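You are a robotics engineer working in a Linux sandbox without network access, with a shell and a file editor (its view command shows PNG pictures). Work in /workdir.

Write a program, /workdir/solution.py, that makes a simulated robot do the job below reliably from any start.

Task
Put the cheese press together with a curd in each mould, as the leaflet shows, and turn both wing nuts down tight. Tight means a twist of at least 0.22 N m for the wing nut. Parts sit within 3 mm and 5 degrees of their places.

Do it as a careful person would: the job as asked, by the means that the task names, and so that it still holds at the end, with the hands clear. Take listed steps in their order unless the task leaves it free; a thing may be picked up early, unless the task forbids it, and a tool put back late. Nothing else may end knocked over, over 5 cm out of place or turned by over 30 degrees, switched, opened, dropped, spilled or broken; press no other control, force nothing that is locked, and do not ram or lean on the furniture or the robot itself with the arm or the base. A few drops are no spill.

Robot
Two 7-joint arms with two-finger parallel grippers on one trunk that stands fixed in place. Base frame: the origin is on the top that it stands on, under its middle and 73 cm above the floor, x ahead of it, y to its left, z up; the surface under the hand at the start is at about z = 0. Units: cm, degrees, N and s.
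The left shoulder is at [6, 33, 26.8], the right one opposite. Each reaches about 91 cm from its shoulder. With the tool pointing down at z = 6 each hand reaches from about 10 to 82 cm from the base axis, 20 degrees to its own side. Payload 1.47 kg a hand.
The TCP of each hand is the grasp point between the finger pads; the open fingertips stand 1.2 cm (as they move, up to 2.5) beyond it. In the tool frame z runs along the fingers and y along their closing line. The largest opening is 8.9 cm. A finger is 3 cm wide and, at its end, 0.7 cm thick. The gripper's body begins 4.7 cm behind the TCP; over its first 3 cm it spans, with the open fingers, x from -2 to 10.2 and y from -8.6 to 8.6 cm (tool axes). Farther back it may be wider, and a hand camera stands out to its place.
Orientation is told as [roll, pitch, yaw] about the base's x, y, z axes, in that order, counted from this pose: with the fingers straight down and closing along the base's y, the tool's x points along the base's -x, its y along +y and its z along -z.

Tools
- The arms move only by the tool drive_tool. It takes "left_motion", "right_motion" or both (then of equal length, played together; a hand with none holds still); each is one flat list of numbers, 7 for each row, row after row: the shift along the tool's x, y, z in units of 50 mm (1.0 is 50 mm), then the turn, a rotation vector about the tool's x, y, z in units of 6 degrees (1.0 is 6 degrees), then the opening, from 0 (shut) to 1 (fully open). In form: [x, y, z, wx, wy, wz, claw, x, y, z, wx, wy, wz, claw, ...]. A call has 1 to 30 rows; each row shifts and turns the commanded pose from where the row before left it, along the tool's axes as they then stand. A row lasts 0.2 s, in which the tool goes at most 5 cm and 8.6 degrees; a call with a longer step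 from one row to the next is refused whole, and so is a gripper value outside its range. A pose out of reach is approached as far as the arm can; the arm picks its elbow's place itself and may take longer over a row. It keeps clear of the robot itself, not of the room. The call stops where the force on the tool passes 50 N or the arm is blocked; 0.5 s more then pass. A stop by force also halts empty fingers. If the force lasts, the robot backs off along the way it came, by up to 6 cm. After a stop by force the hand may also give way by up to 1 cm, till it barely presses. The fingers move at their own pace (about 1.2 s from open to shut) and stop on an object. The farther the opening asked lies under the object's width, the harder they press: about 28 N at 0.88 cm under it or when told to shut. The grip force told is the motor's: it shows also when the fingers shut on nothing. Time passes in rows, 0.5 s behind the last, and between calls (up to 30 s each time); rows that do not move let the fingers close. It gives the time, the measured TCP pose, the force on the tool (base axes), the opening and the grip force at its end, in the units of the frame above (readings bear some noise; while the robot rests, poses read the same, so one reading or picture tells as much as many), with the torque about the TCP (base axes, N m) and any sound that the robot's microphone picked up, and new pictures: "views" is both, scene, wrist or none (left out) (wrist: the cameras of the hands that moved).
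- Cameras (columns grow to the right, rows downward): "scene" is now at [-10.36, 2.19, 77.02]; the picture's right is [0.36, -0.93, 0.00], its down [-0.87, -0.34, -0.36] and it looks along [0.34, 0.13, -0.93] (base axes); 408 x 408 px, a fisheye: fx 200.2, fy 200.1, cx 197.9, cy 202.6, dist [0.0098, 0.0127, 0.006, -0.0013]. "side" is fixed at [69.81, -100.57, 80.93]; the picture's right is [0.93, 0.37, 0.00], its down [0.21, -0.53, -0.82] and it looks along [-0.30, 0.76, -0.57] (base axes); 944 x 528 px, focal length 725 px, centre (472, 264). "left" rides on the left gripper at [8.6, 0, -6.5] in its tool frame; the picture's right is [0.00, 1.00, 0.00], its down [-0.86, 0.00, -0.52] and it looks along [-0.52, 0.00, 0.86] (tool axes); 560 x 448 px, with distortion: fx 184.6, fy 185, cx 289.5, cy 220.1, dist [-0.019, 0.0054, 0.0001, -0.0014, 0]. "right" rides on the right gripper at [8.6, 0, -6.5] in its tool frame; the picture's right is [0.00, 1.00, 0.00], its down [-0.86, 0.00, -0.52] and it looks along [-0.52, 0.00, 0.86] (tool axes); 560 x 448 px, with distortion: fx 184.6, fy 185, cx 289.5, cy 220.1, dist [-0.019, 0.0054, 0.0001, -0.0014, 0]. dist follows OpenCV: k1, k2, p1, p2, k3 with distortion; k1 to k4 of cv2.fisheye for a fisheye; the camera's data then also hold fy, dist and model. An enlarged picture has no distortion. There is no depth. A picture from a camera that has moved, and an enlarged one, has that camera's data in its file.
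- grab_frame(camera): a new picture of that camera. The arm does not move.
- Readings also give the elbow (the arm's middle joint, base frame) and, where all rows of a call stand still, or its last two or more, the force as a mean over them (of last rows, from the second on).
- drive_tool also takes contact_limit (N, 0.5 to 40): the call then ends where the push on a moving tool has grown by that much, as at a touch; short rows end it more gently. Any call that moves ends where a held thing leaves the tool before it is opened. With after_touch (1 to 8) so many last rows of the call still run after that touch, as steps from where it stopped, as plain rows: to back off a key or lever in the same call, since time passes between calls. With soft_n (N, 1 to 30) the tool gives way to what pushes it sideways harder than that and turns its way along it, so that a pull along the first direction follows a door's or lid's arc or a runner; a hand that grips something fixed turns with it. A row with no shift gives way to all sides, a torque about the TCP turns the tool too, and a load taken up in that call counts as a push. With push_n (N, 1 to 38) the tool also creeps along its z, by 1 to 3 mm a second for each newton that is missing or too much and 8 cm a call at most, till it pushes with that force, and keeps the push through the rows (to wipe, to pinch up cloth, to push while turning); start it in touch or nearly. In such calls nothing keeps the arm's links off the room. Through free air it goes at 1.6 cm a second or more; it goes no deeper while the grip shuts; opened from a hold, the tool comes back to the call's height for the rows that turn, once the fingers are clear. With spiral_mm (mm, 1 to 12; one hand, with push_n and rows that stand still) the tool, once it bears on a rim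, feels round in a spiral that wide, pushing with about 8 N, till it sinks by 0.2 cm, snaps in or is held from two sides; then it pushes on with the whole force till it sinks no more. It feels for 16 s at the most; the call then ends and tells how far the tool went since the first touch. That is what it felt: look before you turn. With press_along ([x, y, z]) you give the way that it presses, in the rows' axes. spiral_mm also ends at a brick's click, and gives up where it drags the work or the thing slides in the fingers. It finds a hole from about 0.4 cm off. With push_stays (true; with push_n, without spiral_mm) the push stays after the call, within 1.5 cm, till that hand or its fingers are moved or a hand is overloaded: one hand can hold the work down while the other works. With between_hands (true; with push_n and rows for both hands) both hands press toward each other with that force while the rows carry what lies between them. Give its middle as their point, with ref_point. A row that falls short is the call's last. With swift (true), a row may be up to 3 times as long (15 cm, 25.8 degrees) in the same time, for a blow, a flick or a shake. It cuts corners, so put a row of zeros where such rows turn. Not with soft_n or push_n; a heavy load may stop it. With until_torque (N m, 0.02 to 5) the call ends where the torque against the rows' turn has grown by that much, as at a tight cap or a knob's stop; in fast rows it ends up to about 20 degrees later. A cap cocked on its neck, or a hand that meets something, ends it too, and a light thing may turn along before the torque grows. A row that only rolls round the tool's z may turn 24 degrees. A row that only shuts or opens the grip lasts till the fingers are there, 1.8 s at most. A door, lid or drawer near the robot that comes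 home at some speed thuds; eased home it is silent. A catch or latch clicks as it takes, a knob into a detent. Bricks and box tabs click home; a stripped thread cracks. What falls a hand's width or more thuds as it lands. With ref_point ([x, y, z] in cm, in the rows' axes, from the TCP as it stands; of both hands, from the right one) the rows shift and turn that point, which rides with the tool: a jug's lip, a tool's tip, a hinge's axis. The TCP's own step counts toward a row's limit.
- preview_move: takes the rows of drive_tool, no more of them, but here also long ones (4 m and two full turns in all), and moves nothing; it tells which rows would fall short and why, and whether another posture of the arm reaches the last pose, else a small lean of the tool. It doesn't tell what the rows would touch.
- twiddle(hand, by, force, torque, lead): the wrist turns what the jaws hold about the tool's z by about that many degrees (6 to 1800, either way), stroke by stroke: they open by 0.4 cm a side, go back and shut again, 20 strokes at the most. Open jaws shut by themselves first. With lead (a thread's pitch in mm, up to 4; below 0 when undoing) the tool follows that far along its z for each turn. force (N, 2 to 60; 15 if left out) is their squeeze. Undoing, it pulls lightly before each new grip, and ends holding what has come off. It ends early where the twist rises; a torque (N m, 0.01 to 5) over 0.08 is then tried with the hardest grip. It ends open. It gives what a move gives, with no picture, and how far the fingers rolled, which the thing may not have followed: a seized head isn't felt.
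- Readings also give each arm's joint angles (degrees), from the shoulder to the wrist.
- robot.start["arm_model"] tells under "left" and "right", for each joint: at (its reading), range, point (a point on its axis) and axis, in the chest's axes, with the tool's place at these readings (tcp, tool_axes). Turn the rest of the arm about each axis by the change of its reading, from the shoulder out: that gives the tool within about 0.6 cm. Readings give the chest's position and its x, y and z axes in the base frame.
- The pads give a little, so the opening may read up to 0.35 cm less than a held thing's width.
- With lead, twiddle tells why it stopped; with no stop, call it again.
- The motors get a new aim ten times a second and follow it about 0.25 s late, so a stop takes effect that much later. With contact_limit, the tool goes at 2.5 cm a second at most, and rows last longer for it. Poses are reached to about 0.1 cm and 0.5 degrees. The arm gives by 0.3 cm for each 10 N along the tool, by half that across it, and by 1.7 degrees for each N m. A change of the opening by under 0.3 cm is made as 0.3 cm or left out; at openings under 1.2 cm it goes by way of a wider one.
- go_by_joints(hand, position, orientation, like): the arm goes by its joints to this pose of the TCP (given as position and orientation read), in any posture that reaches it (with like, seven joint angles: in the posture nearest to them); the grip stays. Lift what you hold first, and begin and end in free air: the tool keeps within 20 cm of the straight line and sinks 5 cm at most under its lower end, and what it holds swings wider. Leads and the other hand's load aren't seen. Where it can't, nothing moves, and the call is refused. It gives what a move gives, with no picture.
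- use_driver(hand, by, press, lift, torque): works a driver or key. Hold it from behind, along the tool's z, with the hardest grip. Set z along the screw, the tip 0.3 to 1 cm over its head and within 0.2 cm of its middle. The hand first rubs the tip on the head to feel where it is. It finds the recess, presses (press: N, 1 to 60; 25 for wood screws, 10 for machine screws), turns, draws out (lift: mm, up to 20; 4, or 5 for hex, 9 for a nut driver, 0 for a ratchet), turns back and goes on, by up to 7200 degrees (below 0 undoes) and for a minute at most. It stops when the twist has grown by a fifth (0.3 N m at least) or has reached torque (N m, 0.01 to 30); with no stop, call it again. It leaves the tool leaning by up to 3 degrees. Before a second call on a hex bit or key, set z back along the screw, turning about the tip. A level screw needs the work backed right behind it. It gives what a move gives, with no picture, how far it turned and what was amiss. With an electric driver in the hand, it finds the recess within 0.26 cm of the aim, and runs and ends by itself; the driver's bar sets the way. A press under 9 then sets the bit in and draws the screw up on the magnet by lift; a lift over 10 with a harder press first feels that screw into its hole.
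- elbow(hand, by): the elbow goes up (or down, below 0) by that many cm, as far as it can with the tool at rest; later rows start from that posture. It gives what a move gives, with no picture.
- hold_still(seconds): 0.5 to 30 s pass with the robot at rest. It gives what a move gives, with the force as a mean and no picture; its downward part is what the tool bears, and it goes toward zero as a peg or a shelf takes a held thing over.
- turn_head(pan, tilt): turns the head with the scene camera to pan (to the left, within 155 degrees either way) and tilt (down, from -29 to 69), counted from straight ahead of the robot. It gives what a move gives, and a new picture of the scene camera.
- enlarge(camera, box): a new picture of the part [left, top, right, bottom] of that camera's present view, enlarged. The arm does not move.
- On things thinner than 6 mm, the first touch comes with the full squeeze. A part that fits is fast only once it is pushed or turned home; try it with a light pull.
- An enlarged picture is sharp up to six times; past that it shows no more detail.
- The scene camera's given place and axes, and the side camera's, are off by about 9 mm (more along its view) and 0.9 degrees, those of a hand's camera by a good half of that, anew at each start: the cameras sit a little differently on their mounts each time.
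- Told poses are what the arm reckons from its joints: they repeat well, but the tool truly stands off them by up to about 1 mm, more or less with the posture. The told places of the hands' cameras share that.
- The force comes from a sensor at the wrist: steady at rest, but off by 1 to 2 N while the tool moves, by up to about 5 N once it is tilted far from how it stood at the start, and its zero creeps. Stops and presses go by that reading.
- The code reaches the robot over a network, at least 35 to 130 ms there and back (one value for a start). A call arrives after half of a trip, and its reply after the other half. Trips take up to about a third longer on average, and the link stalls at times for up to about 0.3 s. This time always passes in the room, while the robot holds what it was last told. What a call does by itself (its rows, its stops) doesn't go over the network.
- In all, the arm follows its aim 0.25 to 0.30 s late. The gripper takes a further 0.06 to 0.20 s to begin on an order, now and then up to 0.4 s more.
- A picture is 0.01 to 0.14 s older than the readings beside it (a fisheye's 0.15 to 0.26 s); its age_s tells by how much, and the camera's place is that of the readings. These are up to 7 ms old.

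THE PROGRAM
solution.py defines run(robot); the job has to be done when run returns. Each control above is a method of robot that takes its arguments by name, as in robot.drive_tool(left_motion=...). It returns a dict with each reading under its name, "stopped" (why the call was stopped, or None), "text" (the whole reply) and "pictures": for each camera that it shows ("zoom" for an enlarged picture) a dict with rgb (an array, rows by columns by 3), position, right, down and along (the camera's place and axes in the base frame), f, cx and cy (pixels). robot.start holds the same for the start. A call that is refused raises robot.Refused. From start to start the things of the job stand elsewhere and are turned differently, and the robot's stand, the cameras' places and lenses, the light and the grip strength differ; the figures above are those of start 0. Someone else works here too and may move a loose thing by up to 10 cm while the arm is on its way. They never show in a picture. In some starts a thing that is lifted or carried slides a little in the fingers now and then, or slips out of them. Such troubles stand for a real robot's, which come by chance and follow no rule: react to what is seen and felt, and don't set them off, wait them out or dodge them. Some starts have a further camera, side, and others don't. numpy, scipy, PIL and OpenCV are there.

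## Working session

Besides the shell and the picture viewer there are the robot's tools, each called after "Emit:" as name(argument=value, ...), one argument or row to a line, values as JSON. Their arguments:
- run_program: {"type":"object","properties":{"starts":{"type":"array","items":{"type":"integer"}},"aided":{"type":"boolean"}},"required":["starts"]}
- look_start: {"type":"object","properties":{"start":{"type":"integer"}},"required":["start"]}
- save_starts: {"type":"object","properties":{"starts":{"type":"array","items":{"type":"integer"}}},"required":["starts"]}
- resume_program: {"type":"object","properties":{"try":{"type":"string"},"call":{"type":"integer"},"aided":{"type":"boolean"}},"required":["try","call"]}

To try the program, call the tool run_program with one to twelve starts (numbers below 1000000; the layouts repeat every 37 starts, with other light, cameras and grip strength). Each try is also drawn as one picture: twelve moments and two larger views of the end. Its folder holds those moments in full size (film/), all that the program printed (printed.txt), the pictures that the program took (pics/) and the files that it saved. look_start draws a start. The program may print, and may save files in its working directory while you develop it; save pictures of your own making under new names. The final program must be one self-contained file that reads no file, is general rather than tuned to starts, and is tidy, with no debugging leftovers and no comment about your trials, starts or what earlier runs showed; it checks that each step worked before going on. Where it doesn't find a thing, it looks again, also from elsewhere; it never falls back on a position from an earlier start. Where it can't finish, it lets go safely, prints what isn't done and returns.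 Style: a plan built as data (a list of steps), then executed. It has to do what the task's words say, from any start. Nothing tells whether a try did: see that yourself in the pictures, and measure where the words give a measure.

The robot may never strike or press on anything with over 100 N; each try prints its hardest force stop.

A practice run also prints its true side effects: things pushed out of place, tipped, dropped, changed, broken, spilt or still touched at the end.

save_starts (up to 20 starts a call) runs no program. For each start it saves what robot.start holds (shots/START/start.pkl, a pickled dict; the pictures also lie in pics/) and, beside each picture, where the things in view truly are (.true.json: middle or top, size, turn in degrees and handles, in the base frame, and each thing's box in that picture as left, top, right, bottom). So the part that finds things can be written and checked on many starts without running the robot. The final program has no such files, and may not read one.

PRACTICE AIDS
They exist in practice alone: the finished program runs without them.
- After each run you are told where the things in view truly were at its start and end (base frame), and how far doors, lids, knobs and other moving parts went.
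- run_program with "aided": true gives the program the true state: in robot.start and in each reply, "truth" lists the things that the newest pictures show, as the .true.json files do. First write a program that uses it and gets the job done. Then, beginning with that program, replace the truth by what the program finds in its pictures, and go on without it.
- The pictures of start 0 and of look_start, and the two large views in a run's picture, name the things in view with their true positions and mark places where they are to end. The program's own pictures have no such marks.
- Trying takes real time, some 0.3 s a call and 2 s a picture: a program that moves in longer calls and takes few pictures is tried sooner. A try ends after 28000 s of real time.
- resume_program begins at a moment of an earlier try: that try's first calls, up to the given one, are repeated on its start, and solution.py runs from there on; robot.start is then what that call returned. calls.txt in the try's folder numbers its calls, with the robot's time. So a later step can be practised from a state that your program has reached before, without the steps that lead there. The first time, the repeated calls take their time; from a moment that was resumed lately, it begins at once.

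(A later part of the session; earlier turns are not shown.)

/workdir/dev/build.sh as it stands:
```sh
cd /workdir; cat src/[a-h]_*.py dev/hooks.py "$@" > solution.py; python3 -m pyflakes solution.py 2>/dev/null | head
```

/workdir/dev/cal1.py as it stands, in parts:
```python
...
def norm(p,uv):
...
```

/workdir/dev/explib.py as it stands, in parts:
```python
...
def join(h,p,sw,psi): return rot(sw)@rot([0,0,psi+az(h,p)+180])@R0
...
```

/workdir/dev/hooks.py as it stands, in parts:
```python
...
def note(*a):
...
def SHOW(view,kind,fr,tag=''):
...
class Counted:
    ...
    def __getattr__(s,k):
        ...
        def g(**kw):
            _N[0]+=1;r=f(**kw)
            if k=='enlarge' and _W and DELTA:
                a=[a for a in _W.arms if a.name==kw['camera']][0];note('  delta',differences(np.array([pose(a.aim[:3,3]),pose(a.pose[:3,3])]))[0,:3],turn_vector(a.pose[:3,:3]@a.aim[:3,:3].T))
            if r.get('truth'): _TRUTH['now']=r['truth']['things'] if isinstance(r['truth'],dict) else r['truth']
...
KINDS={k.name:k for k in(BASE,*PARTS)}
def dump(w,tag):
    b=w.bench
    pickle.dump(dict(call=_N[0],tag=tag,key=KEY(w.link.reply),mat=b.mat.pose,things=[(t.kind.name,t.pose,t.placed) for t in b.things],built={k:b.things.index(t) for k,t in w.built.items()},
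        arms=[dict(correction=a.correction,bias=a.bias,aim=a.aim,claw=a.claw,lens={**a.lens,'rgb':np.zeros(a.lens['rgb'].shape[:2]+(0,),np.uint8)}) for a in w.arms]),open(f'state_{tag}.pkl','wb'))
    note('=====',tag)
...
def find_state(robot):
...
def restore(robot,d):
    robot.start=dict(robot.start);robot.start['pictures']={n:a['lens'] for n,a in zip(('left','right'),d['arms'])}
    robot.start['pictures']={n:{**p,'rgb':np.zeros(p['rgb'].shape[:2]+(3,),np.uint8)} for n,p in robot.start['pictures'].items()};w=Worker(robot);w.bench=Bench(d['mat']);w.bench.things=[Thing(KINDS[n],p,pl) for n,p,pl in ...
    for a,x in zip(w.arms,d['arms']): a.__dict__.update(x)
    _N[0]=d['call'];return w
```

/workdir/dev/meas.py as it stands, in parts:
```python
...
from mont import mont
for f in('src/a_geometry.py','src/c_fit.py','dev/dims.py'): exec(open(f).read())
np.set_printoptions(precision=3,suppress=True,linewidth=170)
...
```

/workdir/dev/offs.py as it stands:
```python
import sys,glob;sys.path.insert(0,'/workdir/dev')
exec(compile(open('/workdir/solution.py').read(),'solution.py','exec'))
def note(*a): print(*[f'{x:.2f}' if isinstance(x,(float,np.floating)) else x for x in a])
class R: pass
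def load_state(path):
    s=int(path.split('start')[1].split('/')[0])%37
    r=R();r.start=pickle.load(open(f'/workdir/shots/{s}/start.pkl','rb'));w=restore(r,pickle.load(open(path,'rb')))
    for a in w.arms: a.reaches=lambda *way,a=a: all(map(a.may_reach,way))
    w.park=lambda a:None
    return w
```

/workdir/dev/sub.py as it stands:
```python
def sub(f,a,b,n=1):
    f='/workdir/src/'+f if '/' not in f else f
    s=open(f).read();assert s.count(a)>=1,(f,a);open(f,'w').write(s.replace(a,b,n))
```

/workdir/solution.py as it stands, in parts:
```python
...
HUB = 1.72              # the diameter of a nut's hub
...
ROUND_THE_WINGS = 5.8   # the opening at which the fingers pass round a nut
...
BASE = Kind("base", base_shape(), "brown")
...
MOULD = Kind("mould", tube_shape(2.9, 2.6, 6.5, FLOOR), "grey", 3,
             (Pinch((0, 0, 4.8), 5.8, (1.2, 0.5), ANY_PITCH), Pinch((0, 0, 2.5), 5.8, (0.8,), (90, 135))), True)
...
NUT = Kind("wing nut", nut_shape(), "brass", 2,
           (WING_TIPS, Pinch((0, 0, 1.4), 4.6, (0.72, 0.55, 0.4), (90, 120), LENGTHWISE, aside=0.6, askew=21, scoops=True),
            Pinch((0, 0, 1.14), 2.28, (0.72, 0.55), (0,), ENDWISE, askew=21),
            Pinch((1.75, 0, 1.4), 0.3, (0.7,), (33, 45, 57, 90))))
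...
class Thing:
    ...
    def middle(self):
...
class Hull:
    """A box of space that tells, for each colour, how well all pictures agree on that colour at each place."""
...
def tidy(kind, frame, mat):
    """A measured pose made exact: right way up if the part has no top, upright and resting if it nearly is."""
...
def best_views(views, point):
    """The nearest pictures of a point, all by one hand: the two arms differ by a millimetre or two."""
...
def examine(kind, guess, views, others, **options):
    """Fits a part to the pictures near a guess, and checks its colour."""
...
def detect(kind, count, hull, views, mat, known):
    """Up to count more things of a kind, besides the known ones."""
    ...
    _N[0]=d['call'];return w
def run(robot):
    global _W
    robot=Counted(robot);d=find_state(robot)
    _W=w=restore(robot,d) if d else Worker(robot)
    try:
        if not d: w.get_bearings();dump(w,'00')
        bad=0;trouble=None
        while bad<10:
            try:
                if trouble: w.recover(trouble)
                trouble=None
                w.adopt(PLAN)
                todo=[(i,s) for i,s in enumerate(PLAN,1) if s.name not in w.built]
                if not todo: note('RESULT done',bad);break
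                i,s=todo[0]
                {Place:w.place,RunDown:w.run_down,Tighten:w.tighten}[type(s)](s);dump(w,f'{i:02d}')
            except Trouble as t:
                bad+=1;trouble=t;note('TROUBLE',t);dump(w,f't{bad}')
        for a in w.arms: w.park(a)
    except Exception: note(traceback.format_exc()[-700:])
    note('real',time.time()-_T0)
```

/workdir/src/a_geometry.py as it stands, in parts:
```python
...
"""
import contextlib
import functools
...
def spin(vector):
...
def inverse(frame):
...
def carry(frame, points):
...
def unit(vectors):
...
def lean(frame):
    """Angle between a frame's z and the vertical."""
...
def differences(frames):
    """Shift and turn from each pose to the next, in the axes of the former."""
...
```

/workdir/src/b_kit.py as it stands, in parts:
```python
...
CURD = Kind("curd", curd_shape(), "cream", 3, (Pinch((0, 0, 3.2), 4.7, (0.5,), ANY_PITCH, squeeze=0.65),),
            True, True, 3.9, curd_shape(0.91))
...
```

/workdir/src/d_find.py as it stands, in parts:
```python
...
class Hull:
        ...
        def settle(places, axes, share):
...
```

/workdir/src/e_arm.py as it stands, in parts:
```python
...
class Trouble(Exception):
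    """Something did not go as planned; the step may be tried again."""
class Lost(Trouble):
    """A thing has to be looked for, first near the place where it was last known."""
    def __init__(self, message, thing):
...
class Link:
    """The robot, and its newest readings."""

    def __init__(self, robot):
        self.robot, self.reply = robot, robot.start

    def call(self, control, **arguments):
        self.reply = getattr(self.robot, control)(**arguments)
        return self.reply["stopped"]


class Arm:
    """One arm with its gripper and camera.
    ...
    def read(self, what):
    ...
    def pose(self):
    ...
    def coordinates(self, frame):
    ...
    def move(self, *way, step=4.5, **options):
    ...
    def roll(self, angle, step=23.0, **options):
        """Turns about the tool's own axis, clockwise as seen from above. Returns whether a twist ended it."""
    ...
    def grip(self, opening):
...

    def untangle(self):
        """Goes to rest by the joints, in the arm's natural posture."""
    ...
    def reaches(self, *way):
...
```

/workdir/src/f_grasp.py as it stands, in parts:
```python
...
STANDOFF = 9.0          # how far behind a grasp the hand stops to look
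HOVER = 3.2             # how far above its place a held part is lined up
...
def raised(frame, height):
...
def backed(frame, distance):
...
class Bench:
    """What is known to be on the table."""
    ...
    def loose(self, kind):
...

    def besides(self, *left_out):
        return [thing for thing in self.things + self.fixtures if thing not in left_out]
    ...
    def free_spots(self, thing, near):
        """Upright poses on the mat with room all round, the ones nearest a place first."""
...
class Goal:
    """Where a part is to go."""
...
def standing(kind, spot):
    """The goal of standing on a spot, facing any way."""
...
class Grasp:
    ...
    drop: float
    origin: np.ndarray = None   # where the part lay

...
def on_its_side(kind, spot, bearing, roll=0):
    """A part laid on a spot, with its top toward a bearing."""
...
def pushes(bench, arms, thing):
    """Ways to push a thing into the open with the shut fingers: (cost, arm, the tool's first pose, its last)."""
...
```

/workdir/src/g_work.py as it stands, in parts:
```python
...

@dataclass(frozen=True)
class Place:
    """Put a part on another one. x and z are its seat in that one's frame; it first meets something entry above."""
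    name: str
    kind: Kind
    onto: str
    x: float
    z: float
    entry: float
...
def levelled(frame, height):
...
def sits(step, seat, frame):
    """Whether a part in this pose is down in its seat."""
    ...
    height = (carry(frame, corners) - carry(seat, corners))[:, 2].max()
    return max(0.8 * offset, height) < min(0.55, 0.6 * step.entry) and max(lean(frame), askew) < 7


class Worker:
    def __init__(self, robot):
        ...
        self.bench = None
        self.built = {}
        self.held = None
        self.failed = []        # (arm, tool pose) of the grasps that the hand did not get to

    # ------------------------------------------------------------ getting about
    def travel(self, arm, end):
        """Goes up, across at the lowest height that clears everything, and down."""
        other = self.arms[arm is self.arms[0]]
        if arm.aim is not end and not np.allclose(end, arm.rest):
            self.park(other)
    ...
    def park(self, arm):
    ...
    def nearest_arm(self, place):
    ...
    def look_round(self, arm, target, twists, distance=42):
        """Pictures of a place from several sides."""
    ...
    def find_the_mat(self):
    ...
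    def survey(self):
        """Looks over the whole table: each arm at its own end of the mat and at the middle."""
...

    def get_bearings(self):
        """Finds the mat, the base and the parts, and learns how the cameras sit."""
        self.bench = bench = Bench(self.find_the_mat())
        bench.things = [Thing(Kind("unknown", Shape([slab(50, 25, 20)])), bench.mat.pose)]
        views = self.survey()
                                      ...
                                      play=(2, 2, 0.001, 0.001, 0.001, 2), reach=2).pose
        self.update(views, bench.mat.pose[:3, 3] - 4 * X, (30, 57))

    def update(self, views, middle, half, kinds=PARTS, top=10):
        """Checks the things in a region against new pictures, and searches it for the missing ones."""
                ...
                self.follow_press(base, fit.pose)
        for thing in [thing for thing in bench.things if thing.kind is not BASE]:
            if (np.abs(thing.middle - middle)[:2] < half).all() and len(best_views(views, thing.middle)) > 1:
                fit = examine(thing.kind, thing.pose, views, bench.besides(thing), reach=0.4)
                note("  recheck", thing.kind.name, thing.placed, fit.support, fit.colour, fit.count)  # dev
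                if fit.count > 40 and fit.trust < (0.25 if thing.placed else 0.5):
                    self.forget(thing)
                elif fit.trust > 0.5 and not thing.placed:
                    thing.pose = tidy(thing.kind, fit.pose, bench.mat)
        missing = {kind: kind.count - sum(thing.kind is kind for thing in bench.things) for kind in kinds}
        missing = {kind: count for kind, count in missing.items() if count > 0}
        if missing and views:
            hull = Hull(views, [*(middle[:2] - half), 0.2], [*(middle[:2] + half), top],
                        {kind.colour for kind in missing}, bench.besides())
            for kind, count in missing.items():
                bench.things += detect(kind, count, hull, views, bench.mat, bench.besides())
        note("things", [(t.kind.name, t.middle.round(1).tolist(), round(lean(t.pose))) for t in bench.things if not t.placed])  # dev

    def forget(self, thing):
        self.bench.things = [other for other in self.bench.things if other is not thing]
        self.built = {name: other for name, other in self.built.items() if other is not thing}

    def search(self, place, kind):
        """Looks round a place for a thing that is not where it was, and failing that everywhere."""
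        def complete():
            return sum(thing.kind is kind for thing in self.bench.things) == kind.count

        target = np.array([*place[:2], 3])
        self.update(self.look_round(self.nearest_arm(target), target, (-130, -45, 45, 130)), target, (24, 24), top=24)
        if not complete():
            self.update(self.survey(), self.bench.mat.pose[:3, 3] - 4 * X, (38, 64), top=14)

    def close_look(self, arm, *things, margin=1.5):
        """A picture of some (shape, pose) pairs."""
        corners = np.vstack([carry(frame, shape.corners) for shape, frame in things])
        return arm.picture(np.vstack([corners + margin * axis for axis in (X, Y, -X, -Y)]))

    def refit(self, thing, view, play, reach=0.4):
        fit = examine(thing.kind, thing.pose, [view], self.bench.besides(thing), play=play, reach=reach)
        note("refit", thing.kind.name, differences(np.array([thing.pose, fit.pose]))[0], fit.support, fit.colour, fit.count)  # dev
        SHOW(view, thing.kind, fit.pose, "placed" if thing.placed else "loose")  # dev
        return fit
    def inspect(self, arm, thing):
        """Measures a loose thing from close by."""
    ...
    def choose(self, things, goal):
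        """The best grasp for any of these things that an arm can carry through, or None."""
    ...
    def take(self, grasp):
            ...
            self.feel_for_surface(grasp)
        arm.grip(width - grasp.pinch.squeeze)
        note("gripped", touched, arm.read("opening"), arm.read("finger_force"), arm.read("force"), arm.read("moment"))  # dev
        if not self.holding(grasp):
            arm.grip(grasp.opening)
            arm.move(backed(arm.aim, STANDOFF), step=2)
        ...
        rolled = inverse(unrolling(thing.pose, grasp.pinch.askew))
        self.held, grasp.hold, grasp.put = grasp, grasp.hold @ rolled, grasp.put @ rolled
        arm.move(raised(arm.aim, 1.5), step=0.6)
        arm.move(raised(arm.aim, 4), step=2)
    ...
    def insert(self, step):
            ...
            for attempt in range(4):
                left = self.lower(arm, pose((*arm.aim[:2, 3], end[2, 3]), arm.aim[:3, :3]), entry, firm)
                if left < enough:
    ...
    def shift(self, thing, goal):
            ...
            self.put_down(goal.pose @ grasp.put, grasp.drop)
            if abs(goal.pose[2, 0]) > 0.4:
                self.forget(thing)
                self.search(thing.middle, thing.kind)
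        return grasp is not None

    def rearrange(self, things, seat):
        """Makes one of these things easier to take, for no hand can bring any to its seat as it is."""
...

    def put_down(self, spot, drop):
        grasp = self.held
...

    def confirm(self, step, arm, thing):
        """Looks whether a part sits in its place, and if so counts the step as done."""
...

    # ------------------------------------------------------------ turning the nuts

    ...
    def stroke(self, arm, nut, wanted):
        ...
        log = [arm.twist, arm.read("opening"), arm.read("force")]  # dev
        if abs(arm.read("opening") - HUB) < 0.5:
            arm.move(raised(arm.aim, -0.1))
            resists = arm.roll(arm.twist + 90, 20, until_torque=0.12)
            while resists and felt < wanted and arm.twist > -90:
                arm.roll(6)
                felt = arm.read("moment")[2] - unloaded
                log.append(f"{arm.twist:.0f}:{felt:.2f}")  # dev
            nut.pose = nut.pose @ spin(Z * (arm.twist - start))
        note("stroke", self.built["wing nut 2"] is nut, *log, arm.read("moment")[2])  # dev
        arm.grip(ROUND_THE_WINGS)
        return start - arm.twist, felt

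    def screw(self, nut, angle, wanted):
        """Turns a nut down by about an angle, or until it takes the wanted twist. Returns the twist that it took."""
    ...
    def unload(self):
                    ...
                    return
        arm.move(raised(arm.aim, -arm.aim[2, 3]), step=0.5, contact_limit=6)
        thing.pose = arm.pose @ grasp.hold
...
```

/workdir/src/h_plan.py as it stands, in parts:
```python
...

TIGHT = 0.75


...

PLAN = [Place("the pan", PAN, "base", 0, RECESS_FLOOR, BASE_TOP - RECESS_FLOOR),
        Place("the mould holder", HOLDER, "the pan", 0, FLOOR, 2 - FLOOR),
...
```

```bash
cd /workdir && cat > /tmp/e3.py <<'E'
exec(open('dev/sub.py').read())
G='g_work.py'
sub(G,'''@dataclass(frozen=True)
class Place:''','''@dataclass(frozen=True)
class Survey:
    """Look over the table for the base and the parts."""
    name: str


@dataclass(frozen=True)
class Place:''')
sub(G,'''    return max(0.8 * offset, height) < min(0.55, 0.6 * step.entry) and max(lean(frame), askew) < 7
''','''    return offset < min(0.9, 0.75 * step.entry) and height < min(0.55, 0.6 * step.entry) and max(lean(frame), askew) < 7
''')
sub(G,'''    def __init__(self, robot):
        self.link = Link(robot)''','''    def __init__(self, robot, plan):
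        self.link, self.plan = Link(robot), plan''')
sub(G,'''        self.built = {}
        self.held = None
        self.failed = []        # (arm, tool pose) of the grasps that the hand did not get to
''','''        self.built = {}         # the name of each step that is done, and its part
        self.held = None
        self.failed = []        # (arm, tool pose) of the grasps that the hand did not get to

    def undone(self):
        return [step for step in self.plan if step.name not in self.built]

    def perform(self, step):
        {Survey: self.get_bearings, Place: self.place, RunDown: self.run_down, Tighten: self.tighten}[type(step)](step)
''')
sub(G,"        if arm.aim is not end and not np.allclose(end, arm.rest):","        if end is not arm.rest:")
sub(G,"    def get_bearings(self):","    def get_bearings(self, step):")
sub(G,'''        self.update(views, bench.mat.pose[:3, 3] - 4 * X, (30, 57))
''','''        self.update(views, bench.mat.pose[:3, 3] - 4 * X, (30, 57))
        self.built[step.name] = base
''')
sub(G,'''        self.bench = bench = Bench(self.find_the_mat())
''','''        self.built = {}
        self.bench = bench = Bench(self.find_the_mat())
''')
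s=open('src/'+G).read()
a=s.index("        for thing in [thing for thing in bench.things if thing.kind is not BASE]:");b=s.index("    def close_look(")
s=s[:a]+'''        for thing in [thing for thing in bench.things if thing.kind is not BASE]:
            if (np.abs(thing.middle - middle)[:2] < half).all() and len(best_views(views, thing.middle)) > 1:
                fit = examine(thing.kind, thing.pose, views, bench.besides(thing), reach=0.4)
                note("  recheck", thing.kind.name, thing.placed, fit.support, fit.colour, fit.count)  # dev
                if fit.count > 40 and (fit.close_trust < 0.3 if thing.placed else fit.trust < 0.5):
                    self.forget(thing)
                elif fit.trust > 0.5 and not thing.placed:
                    thing.pose = tidy(thing.kind, fit.pose, bench.mat)
        for step in self.open_seats():
            if bench.missing(step.kind):
                fit = examine(step.kind, self.seat(step), views, bench.besides(), play=(0.4, 0.4, 0.1, 1, 1, 3), reach=0.8)
                note("  seat", step.name, fit.support, fit.colour, fit.count)  # dev
                if fit.count > 30 and fit.close_trust > 0.62:
                    bench.things.append(Thing(step.kind, fit.pose))
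        kinds = [kind for kind in kinds if bench.missing(kind)]
        if kinds and views:
            hull = Hull(views, [*(middle[:2] - half), 0.2], [*(middle[:2] + half), top],
                        {kind.colour for kind in kinds}, bench.besides())
            for kind in kinds:
                bench.things += detect(kind, bench.missing(kind), hull, views, bench.mat, bench.besides())
        for step in self.open_seats():
            for thing in bench.loose(step.kind):
                if step.name not in self.built and sits(step, self.seat(step), thing.pose):
                    self.count_in(step, thing)
        note("things", [(t.kind.name, t.middle.round(1).tolist(), round(lean(t.pose))) for t in bench.things if not t.placed])  # dev

    def open_seats(self):
        """The steps whose places stand ready; a part that fell may have come to rest in one."""
        return [step for step in self.undone() if isinstance(step, Place) and step.onto in self.built]

    def count_in(self, step, thing):
        height = self.seat(step)[2, 3]
        thing.pose = levelled(thing.pose, min(height, thing.pose[2, 3]) if thing.kind is NUT else height)
        thing.placed, self.built[step.name] = True, thing

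    def forget(self, thing):
        self.bench.things = [other for other in self.bench.things if other is not thing]
        self.built = {name: other for name, other in self.built.items() if other is not thing}

    def search(self, place, kind):
        """Looks round a place for a thing that is not where it was, and failing that everywhere."""
        target = np.array([*place[:2], 3])
        self.update(self.look_round(self.nearest_arm(target), target, (-130, -45, 45, 130)), target, (24, 24), top=24)
        if self.bench.missing(kind):
            self.update(self.survey(), self.bench.mat.pose[:3, 3] - 4 * X, (38, 64), top=14)

'''+s[b:]
a=s.index("    def rearrange(");b=s.index("    def put_down(")
s=s[:a]+'''    def nudge(self, thing):
        """Pushes a thing a little way, if a hand can, and looks how it then lies."""
        ways = sorted(pushes(self.bench, self.arms, thing), key=lambda way: way[0])
        for _, arm, start, end in ways[:8]:
            arm.claw = 0
            if arm.reaches(raised(start, STANDOFF), start, end):
                note("nudge", arm.name, thing.middle, start[:3, 3], end[:3, 3])  # dev
                self.travel(arm, raised(start, STANDOFF))
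                arm.move(raised(start, 4), step=2)
                if not arm.move(start, step=0.5, contact_limit=5):
                    arm.move(end, step=0.3, contact_limit=5)
                    arm.move(pose(0.15 * (start - end)[:3, 3]) @ arm.aim, step=0.5)
                arm.move(raised(arm.aim, STANDOFF), step=2)
                self.look_afresh(thing)
                return True
        return False

    def look_afresh(self, thing):
        self.forget(thing)
        self.search(thing.middle, thing.kind)

    def rearrange(self, things, seat):
        """Makes one of these things easier to take, for no hand can bring any to its seat as it is."""
        spots = [(thing, spot) for thing in things
                 for spot in self.bench.free_spots(thing, (seat[:3, 3] + 3 * thing.middle) / 4)]
        if (any(self.shift(thing, standing(thing.kind, spot)) for thing, spot in spots)
                or any(self.shift(thing, goal) for thing, goal in self.waypoints(spots))):
            return
        self.failed.clear()
        before = things[0]
        self.look_afresh(before)
        for thing in self.bench.loose(before.kind):
            unchanged = np.linalg.norm(thing.middle - before.middle) < 0.6 and abs(lean(thing.pose) - lean(before.pose)) < 15
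            if unchanged and not self.nudge(thing):
                raise Trouble(f"no hand can take the {thing.kind.name}")

'''+s[b:]
a=s.index("    def confirm(");b=s.index("    # ------------------------------------------------------------ turning the nuts")
s=s[:a]+'''    def judge(self, thing, views):
        """The fit of a part in its seat, unless the pictures show it clearly better elsewhere."""
        others = self.bench.besides(thing)
        seated = examine(thing.kind, thing.pose, views, others, play=(0.25, 0.25, 0.03, 0.1, 0.1, 2), reach=0.4)
        free = max((examine(thing.kind, raised(thing.pose, height), views, others, play=(0.4, 0.4, 0.4, 4, 4, 3))
                    for height in (0, 0.3)), key=lambda fit: fit.support)
        for fit in seated, free: note("judge", thing.kind.name, differences(np.array([thing.pose, fit.pose]))[0], fit.support, fit.colour, fit.count)  # dev
        SHOW(views[-1], thing.kind, seated.pose, "judged")  # dev
        return free if free.support > seated.support + 0.06 else seated

    def confirm(self, step, grasp):
        """Looks whether a part sits in its place, in doubt from two more sides, and if so counts the step as done."""
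        arm, thing = grasp.arm, grasp.thing
        views = [self.close_look(arm, (step.kind.shape, thing.pose))]
        if self.built[step.onto].kind is MOULD:
            self.measure_place(step, views[0], 0.25)
        thing.pose = seat = self.seat(step) @ grasp.put
        fit = self.judge(thing, views)
        if fit.close_trust < 0.6 or not sits(step, seat, fit.pose):
            fit = self.judge(thing, views + self.look_round(arm, thing.middle, (-110, 110), 28))
        if fit.close_trust < 0.45:
            self.forget(thing)
            raise Lost(f"{step.name} is not to be seen in its place", thing)
        thing.pose = fit.pose
        if not sits(step, seat, thing.pose):
            raise Trouble(f"{step.name} does not sit in its place")
        self.count_in(step, thing)

    def place(self, step):
        """Puts a part in its place, or, if no hand can as yet, prepares for that."""
        seat, things = self.seat(step), self.bench.loose(step.kind)
        if not things:
            raise Lost(f"no {step.kind.name} is to be seen", Thing(step.kind, seat))
        to_base = inverse(self.built["base"].pose)
        on_the_press = [thing for thing in things if (np.abs(carry(to_base, thing.middle)[:2]) < (16.5, 6.5)).all()]
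        things = on_the_press or things
        grasp = self.choose(things, Goal(seat, step.entry + HOVER, step.kind.drop, 3 if step.kind is NUT else 62))
        if not grasp:
            self.rearrange(things, seat)
            return
        if step.onto == "base":
            self.sight(step, grasp)
        self.take(grasp)
        self.insert(step)
        grasp.thing.pose = self.seat(step) @ grasp.put
        self.let_go(grasp.arm)
        self.confirm(step, grasp)

'''+s[b:]
a=s.index("        arm.move(raised(arm.aim, -arm.aim[2, 3]), step=0.5, contact_limit=6)")
s=s[:a]+'''        self.travel(arm, raised(grasp.origin, 5))
        self.set_down()

    def set_down(self):
        """Lowers what is in the hand until it meets something, and lets it go there."""
        arm, thing = self.held.arm, self.held.thing
        arm.move(raised(arm.aim, -arm.aim[2, 3]), step=0.5, contact_limit=5)
        thing.pose = arm.pose @ self.held.hold
        self.let_go(arm)

    def recover(self, trouble):
        """Empties the hand, and looks again where things may have changed."""
        self.link.call("hold_still", seconds=1.0)
        grasp = self.held
        if grasp and self.holding(grasp):
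            self.unload()
        if self.held:
            grasp.thing.pose, self.held = grasp.arm.pose @ grasp.hold, None
            self.forget(grasp.thing)
            trouble = Lost(f"the {grasp.thing.kind.name} has fallen", grasp.thing)
            grasp.arm.move(raised(grasp.arm.aim, 6), step=2)
        if isinstance(trouble, Lost):
            self.search(trouble.place, trouble.kind)

    def stand_down(self):
        """Lets go of anything that is still held, and takes both hands away."""
        for release in (self.unload, self.set_down):
            with contextlib.suppress(Trouble):
                if self.held and self.holding(self.held):
                    release()
        self.held = None
        for arm in self.arms if self.bench else ():
            with contextlib.suppress(Trouble):
                self.park(arm)
'''
open('src/'+G,'w').write(s)
sub(G,'''            if abs(goal.pose[2, 0]) > 0.4:
                self.forget(thing)
                self.search(thing.middle, thing.kind)
''','''            if abs(goal.pose[2, 0]) > 0.4:
                self.look_afresh(thing)
''')
sub(G,"        self.held, grasp.hold, grasp.put = grasp, grasp.hold @ rolled, grasp.put @ rolled\n","        self.held, grasp.hold, grasp.put, grasp.origin = grasp, grasp.hold @ rolled, grasp.put @ rolled, arm.aim\n")
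sub('f_grasp.py',"origin: np.ndarray = None   # where the part lay","origin: np.ndarray = None   # where the tool took it")
sub('f_grasp.py','''    def besides(self, *left_out):''','''    def missing(self, kind):
        return kind.count - sum(thing.kind is kind for thing in self.things)

    def besides(self, *left_out):''')
sub(G,"left = self.lower(arm, pose((*arm.aim[:2, 3], end[2, 3]), arm.aim[:3, :3]), entry, firm)","left = self.lower(arm, raised(arm.aim, (end - arm.aim)[2, 3]) if attempt else end, entry, firm)")
sub('e_arm.py','''        self.reply = getattr(self.robot, control)(**arguments)
        return self.reply["stopped"]''','''        try:
            self.reply = getattr(self.robot, control)(**arguments)
        except self.robot.Refused as refusal:
            raise Trouble(f"{control} was refused: {refusal}") from refusal
        return self.reply["stopped"]''')
sub(G,'''        if abs(arm.read("opening") - HUB) < 0.5:
            arm.move(raised(arm.aim, -0.1))
            resists = arm.roll(arm.twist + 90, 20, until_torque=0.12)
            while resists and felt < wanted and arm.twist > -90:
                arm.roll(6)
                felt = arm.read("moment")[2] - unloaded
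                log.append(f"{arm.twist:.0f}:{felt:.2f}")  # dev
            nut.pose = nut.pose @ spin(Z * (arm.twist - start))
        note("stroke", self.built["wing nut 2"] is nut, *log, arm.read("moment")[2])  # dev
        arm.grip(ROUND_THE_WINGS)
''','''        try:
            if abs(arm.read("opening") - HUB) < 0.5:
                arm.move(raised(arm.aim, -0.1))
                resists = arm.roll(arm.twist + 90, 20, until_torque=0.12)
                while resists and felt < wanted and arm.twist > -90:
                    arm.roll(6)
                    felt = arm.read("moment")[2] - unloaded
                    log.append(f"{arm.twist:.0f}:{felt:.2f}")  # dev
                nut.pose = nut.pose @ spin(Z * (arm.twist - start))
            note("stroke", self.built["wing nut 2"] is nut, *log, arm.read("moment")[2])  # dev
        finally:
            arm.grip(ROUND_THE_WINGS)
''')
sub('h_plan.py','PLAN = [Place("the pan"','PLAN = [Survey("finding the parts"),\n        Place("the pan"')
sub('h_plan.py','TIGHT = 0.75\n','TIGHT = 0.75    # N m: well over the 0.22 asked for, as a nut loses some twist while the other is turned\nATTEMPTS = 12   # at each step\n')
open('src/i_run.py','w').write('''

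def run(robot):
    worker, attempts, trouble = Worker(robot, PLAN), collections.Counter(), None
    while worker.undone() and attempts[worker.undone()[0]] < ATTEMPTS:
        step = worker.undone()[0]
        attempts[step] += 1
        try:
            if trouble:
                worker.recover(trouble)
                trouble = None
            if worker.undone()[:1] == [step]:
                worker.perform(step)
                dump(worker, f"{PLAN.index(step):02d}" if step.name in worker.built else f"r{_N[0]}")  # dev
        except Exception as error:
            print(f"At {step.name}: {error}")
            note("TROUBLE", error, "" if isinstance(error, Trouble) else traceback.format_exc()[-600:]); dump(worker, f"t{_N[0]}")  # dev
            trouble = error
    worker.stand_down()
    left = ", ".join(step.name for step in worker.undone())
    print(f"Not done: {left}." if left else "The press is put together and both wing nuts are tight.")
''')
sub('a_geometry.py','import contextlib','import collections\nimport contextlib')
sub('/workdir/dev/hooks.py',"w=Worker(robot);","w=_Worker(robot,PLAN);")
sub('/workdir/dev/hooks.py',"    for a,x in zip(w.arms,d['arms']): a.__dict__.update(x)","    w.built[PLAN[0].name]=w.built['base']\n    for a,x in zip(w.arms,d['arms']): a.__dict__.update(x)")
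sub('/workdir/dev/hooks.py',"def dump(w,tag):\n    b=w.bench\n","def dump(w,tag):\n    b=w.bench\n    if not w.built: return\n")
sub('/workdir/dev/hooks.py',"            _N[0]+=1;r=f(**kw)\n","            _N[0]+=1;r=f(**kw)\n            if k=='enlarge': _SIDES[_N[0]]=kw['camera']\n")
sub('/workdir/dev/hooks.py',"dict(call=_N[0],tag=tag,","dict(call=_N[0],sides=_SIDES,tag=tag,")
open('dev/hooks.py','a').write('''
_SIDES={};_Worker=Worker;_run=run
def begin(robot):
    global _W
    robot=Counted(robot);d=find_state(robot)
    _W=restore(robot,d) if d else _Worker(robot,PLAN)
    return _W
''')
open('dev/r11.py','w').write('''def run(robot):
    global Worker
    w=begin(robot);Worker=lambda *a:w
    _run(robot);note('RESULT',[s.name for s in w.undone()][:1],'real',time.time()-_T0)
''')
E
python3 /tmp/e3.py && cat dev/build.sh && sed -i 's/\[a-h\]/[a-i]/' dev/build.sh && bash dev/build.sh dev/r11.py && python3 -c "
exec(open('/workdir/solution.py').read())" && grep -n "refit pan" runs/02[5-9]*/out.txt | grep " 0\.[45][0-9] 0\.[0-9]* [0-9]*$" | cut -c1-150
```

```text
cd /workdir; cat src/[a-h]_*.py dev/hooks.py "$@" > solution.py; python3 -m pyflakes solution.py 2>/dev/null | head
runs/025_start15/out.txt:41: 182.3 #99 refit pan [-0.08  0.04 -0.    0.01 -0.01 -0.19] 0.51 0.91 177
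runs/025_start15/out.txt:42: 182.3 #99 refit pan [-0.29 -0.1  -0.13 -4.36 -1.34 -0.6 ] 0.54 0.88 185
runs/025_start27/out.txt:39: 156.7 #95 refit pan [-0.    0.2   0.01 -0.01  0.01  0.05] 0.47 0.88 181
runs/025_start27/out.txt:40: 156.7 #95 refit pan [-0.01  0.09  0.13 -5.41  0.72  0.32] 0.53 0.89 181
runs/025_start27/out.txt:65: 225.3 #142 refit pan [ 0.03  0.33 -0.01 -0.   -0.    0.12] 0.42 0.68 137
```

```bash
cd /workdir && grep -a "=====" runs/032_start30/out.txt | head -8 && cat > dev/r12.py <<'E'
def run(robot):
    w=begin(robot);step=w.undone()[0];seat=w.seat(step)
    g=w.choose(w.bench.loose(CURD),Goal(seat,step.entry+HOVER,step.kind.drop));arm=g.arm
    w.travel(arm,backed(g.tool,STANDOFF));w.inspect(arm,g.thing);arm.claw=6.5;arm.move(backed(g.tool,6),step=1);arm.move(g.tool,step=.5)
    def rd(): return f"{arm.read('opening'):.2f}/{arm.read('finger_force'):.1f}"+('L' if w.link.reply['stopped'] else '')
    def go(*ops):
        w.link.call('drive_tool',**{f'{arm.name}_motion':[v for o in ops for v in (0,0,0,0,0,0,o/8.9)]});arm.claw=ops[-1];return rd()
    for name,calls in [('A',[[4.05]]),('B',[[5.0],[4.65],[4.35],[4.03]]),('C',[[5.0,4.65,4.35,4.03]]),('D',[[4.9],[4.05]]),('E',[[4.4],[4.05]])]*2+[('F',[[4.4],[4.05],[3.72],[3.4]])]:
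        s=[go(*c) for c in calls];s.append('|')
        for _ in range(4): w.link.call('hold_still',seconds=.5);s.append(rd())
        print(name,*s);go(6.5)
    arm.move(backed(g.tool,9),step=2)
E
bash dev/build.sh dev/r12.py
```

```text
  94.0 #65 ===== 00
 149.1 #92 ===== 01
 184.2 #111 ===== 02
 223.9 #132 ===== 03
 257.6 #151 ===== 04
 291.7 #170 ===== 05
 313.0 #178 ===== t1
 377.5 #212 ===== 06
```

Emit:
resume_program(
  try="032_start30",
  call=170,
)

```text
start 30: the program ran to its end; ended at 410 s after 86 calls; force stops 0; side effects: none; picture: runs/033_start30/film.png
truly, at the start (base frame, cm): blue whey pan middle [26.0, 24.5, 2.0], turned -90.0 degrees; mould holder middle [38.8, 24.5, 2.7], turned -90.0 degrees; cheese mould middle [21.9, -24.3, 4.3], turned 23.0 degrees; curd round middle [33.2, -28.0, 3.1], turned -90.0 degrees; wooden plunger middle [41.5, -28.0, 4.6], turned -90.0 degrees; cheese mould middle [21.6, -36.8, 4.3], turned -18.0 degrees; curd round middle [33.2, -36.5, 3.1], turned -90.0 degrees; wooden plunger middle [42.4, -38.9, 4.6], turned -178.0 degrees; cheese mould middle [24.5, -45.0, 4.3], turned -90.0 degrees; curd round middle [37.3, -46.8, 3.1], turned 152.0 degrees; wooden plunger middle [54.0, -47.8, 4.1], turned 114.0 degrees; pale guide bar middle [15.6, 3.2, 0.7], turned 95.0 degrees; dark press bar middle [47.5, -6.0, 1.9], turned -90.0 degrees; red spacer middle [47.9, 42.1, 1.1], turned -171.0 degrees; thick washer middle [48.0, 33.0, 2.1], turned -90.0 degrees; red spacer middle [49.4, 15.5, 5.0], turned -126.0 degrees
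truly, at the end (base frame, cm): blue whey pan middle [35.7, -6.0, 4.1], turned 90.0 degrees; mould holder middle [35.7, -5.9, 5.2], turned -90.0 degrees; cheese mould middle [35.7, -12.6, 6.8], turned 26.0 degrees; curd round middle [33.4, -27.8, 3.1], turned -90.0 degrees; wooden plunger middle [41.5, -28.0, 4.6], turned -90.0 degrees; cheese mould middle [35.7, 0.8, 6.8], turned -24.0 degrees; curd round middle [33.2, -36.5, 3.1], turned -90.0 degrees; wooden plunger middle [42.4, -38.9, 4.6], turned -178.0 degrees; cheese mould middle [35.7, -5.8, 6.8], turned -91.0 degrees; curd round middle [37.3, -46.8, 3.1], turned 152.0 degrees; wooden plunger middle [54.0, -47.7, 4.1], turned 113.0 degrees; pale guide bar middle [15.6, 3.2, 0.7], turned 95.0 degrees; dark press bar middle [47.5, -6.0, 1.9], turned -90.0 degrees; red spacer middle [47.9, 42.1, 1.1], turned -171.0 degrees; thick washer middle [48.0, 33.0, 2.1], turned -90.0 degrees; red spacer middle [49.4, 15.5, 5.0], turned -126.0 degrees
A 3.88/19.5 | 4.08/6.3 4.20/4.1 4.08/2.9 4.08/3.2
B 4.96/0.1 4.64/0.1 3.80/10.1 4.12/2.4 | 4.12/2.4 4.12/2.4 4.12/2.2 4.12/2.3
C 4.12/1.1L | 4.04/2.3 4.16/3.4 4.08/2.0 4.12/1.8
D 4.88/0.0 4.00/7.5 | 4.16/3.1 4.12/2.0 4.12/1.8 4.12/1.9
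E 4.40/0.6 4.28/4.7L | 4.08/1.9 4.08/2.0 4.08/2.5 4.08/2.4
A 4.32/5.7L | 4.12/1.9 4.12/1.9 4.12/2.5 4.12/1.6
B 5.00/0.1 4.60/0.1 4.32/1.1 4.40/0.2 | 4.08/1.8 4.08/1.5 4.08/2.2 4.08/1.5
C 4.28/5.2L | 4.08/1.3 4.08/2.1 4.08/2.0 4.08/2.1
D 4.88/0.1 4.28/6.1L | 4.12/1.7 4.12/1.8 4.12/1.9 4.12/1.6
E 4.40/0.1 3.92/0.1 | 4.12/3.7 5.04/0.0 4.12/1.7 4.12/2.1
F 4.40/0.2 4.24/5.5L 3.48/18.2 3.56/6.0 | 3.56/7.0 3.56/6.7 3.56/6.3 3.56/6.2
```

```bash
cd /workdir && cat > /tmp/e4.py <<'E'
exec(open('dev/sub.py').read())
sub('e_arm.py','''    def untangle(self):''','''    def settle(self):
        """Waits for the fingers to come to rest: on a soft thing they work to and fro at first."""
        openings = []
        while len(openings) < 4 or np.ptp(openings[-4:]) > 0.13 and len(openings) < 14:
            self.link.call("hold_still", seconds=0.5)
            openings.append(self.read("opening"))

    def untangle(self):''')
sub('g_work.py','''        arm.grip(width - grasp.pinch.squeeze)
''','''        arm.grip(width - grasp.pinch.squeeze)
        if thing.kind.squeezed:
            arm.settle()
''')
E
python3 /tmp/e4.py; bash dev/build.sh dev/r11.py; cat > /tmp/t1.py <<'E'
exec(open('/workdir/dev/offs.py').read())
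for run,tag,kind in (('032_start4','t4',NUT),('032_start16','t2',NUT)):
    w=load_state(f'/workdir/runs/{run}/state_{tag}.pkl');t=w.bench.loose(kind)[0];t0=time.time()
    P=sorted(pushes(w.bench,w.arms,t),key=lambda e:e[0]);print(t.middle,time.time()-t0)
    for c,a,s,e in P[:4]: print(round(c,2),a.name,s[:3,3],e[:3,3],a.coordinates(s)[5])
    d=(P[0][3]-P[0][2])[:3,3];d=unit(d)*PUSH
    for hd in range(0,360,45):
        t.pose=on_its_side(NUT,pose((*(t.middle+d*(hd==0))[:2],0)),hd,18)
        sp=w.bench.free_spots(t,t.middle);print(hd,t.middle,[w.choose([t],standing(NUT,s)) is not None for s in sp],sum(w.choose([t],g) is not None for _,g in itertools.islice(w.waypoints([(t,s) for s in sp]),3)))
E
python3 /tmp/t1.py | grep -v "^grasp"; grep -a "=====" runs/032_start4/out.txt runs/032_start16/out.txt | grep "18\|17"
```

```text
[ 52.8  -25.17   0.89] 0.10672807693481445
-4.86 right [ 49.18 -25.17   3.63] [ 53.93 -25.17   3.63] 79.72118308792199
-4.79 right [ 49.2  -26.13   3.63] [ 53.78 -24.9    3.63] -84.0318117567772
-4.79 right [ 49.18 -25.17   3.63] [ 53.93 -25.17   3.63] -100.27881691207801
-4.79 right [ 49.4  -24.26   3.63] [ 53.99 -25.49   3.63] 63.61096107575
0 [ 56.8  -25.17   0.86] [True, True, True] 3
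45 [ 56.8  -25.17   0.86] [True, True, True] 3
90 [ 56.8  -25.17   0.86] [True, True, True] 3
135 [ 56.8  -25.17   0.86] [True, True, True] 3
180 [ 56.8  -25.17   0.86] [False, False, False] 3
225 [ 56.8  -25.17   0.86] [True, True, True] 3
270 [ 56.8  -25.17   0.86] [True, True, True] 3
315 [ 56.8  -25.17   0.86] [True, True, True] 3
[ 47.3  -23.62   1.07] 0.07885909080505371
-5.91 right [ 44.75 -23.62   3.63] [ 49.5  -23.62   3.63] 76.38529374405744
-5.81 right [ 44.75 -23.62   3.63] [ 49.5  -23.62   3.63] -103.61470625594258
-5.7 right [ 44.39 -24.39   3.63] [ 48.98 -23.17   3.63] -87.63323690709271
-5.69 right [ 44.39 -24.39   3.63] [ 48.98 -23.17   3.63] 92.36676309290732
0 [ 51.3  -23.62   0.86] [True, True, True] 3
45 [ 51.3  -23.62   0.86] [False, False, False] 3
90 [ 51.3  -23.62   0.86] [False, False, False] 3
135 [ 51.3  -23.62   0.86] [True, True, True] 3
180 [ 51.3  -23.62   0.86] [False, False, False] 3
225 [ 51.3  -23.62   0.86] [True, True, True] 3
270 [ 51.3  -23.62   0.86] [True, True, True] 3
315 [ 51.3  -23.62   0.86] [True, True, True] 3
runs/032_start4/out.txt: 890.2 #537 ===== 17
runs/032_start4/out.txt: 971.9 #583 ===== 18
runs/032_start16/out.txt: 286.4 #188 ===== t1
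runs/032_start16/out.txt: 815.0 #491 ===== 17
runs/032_start16/out.txt: 903.5 #537 ===== 18
```

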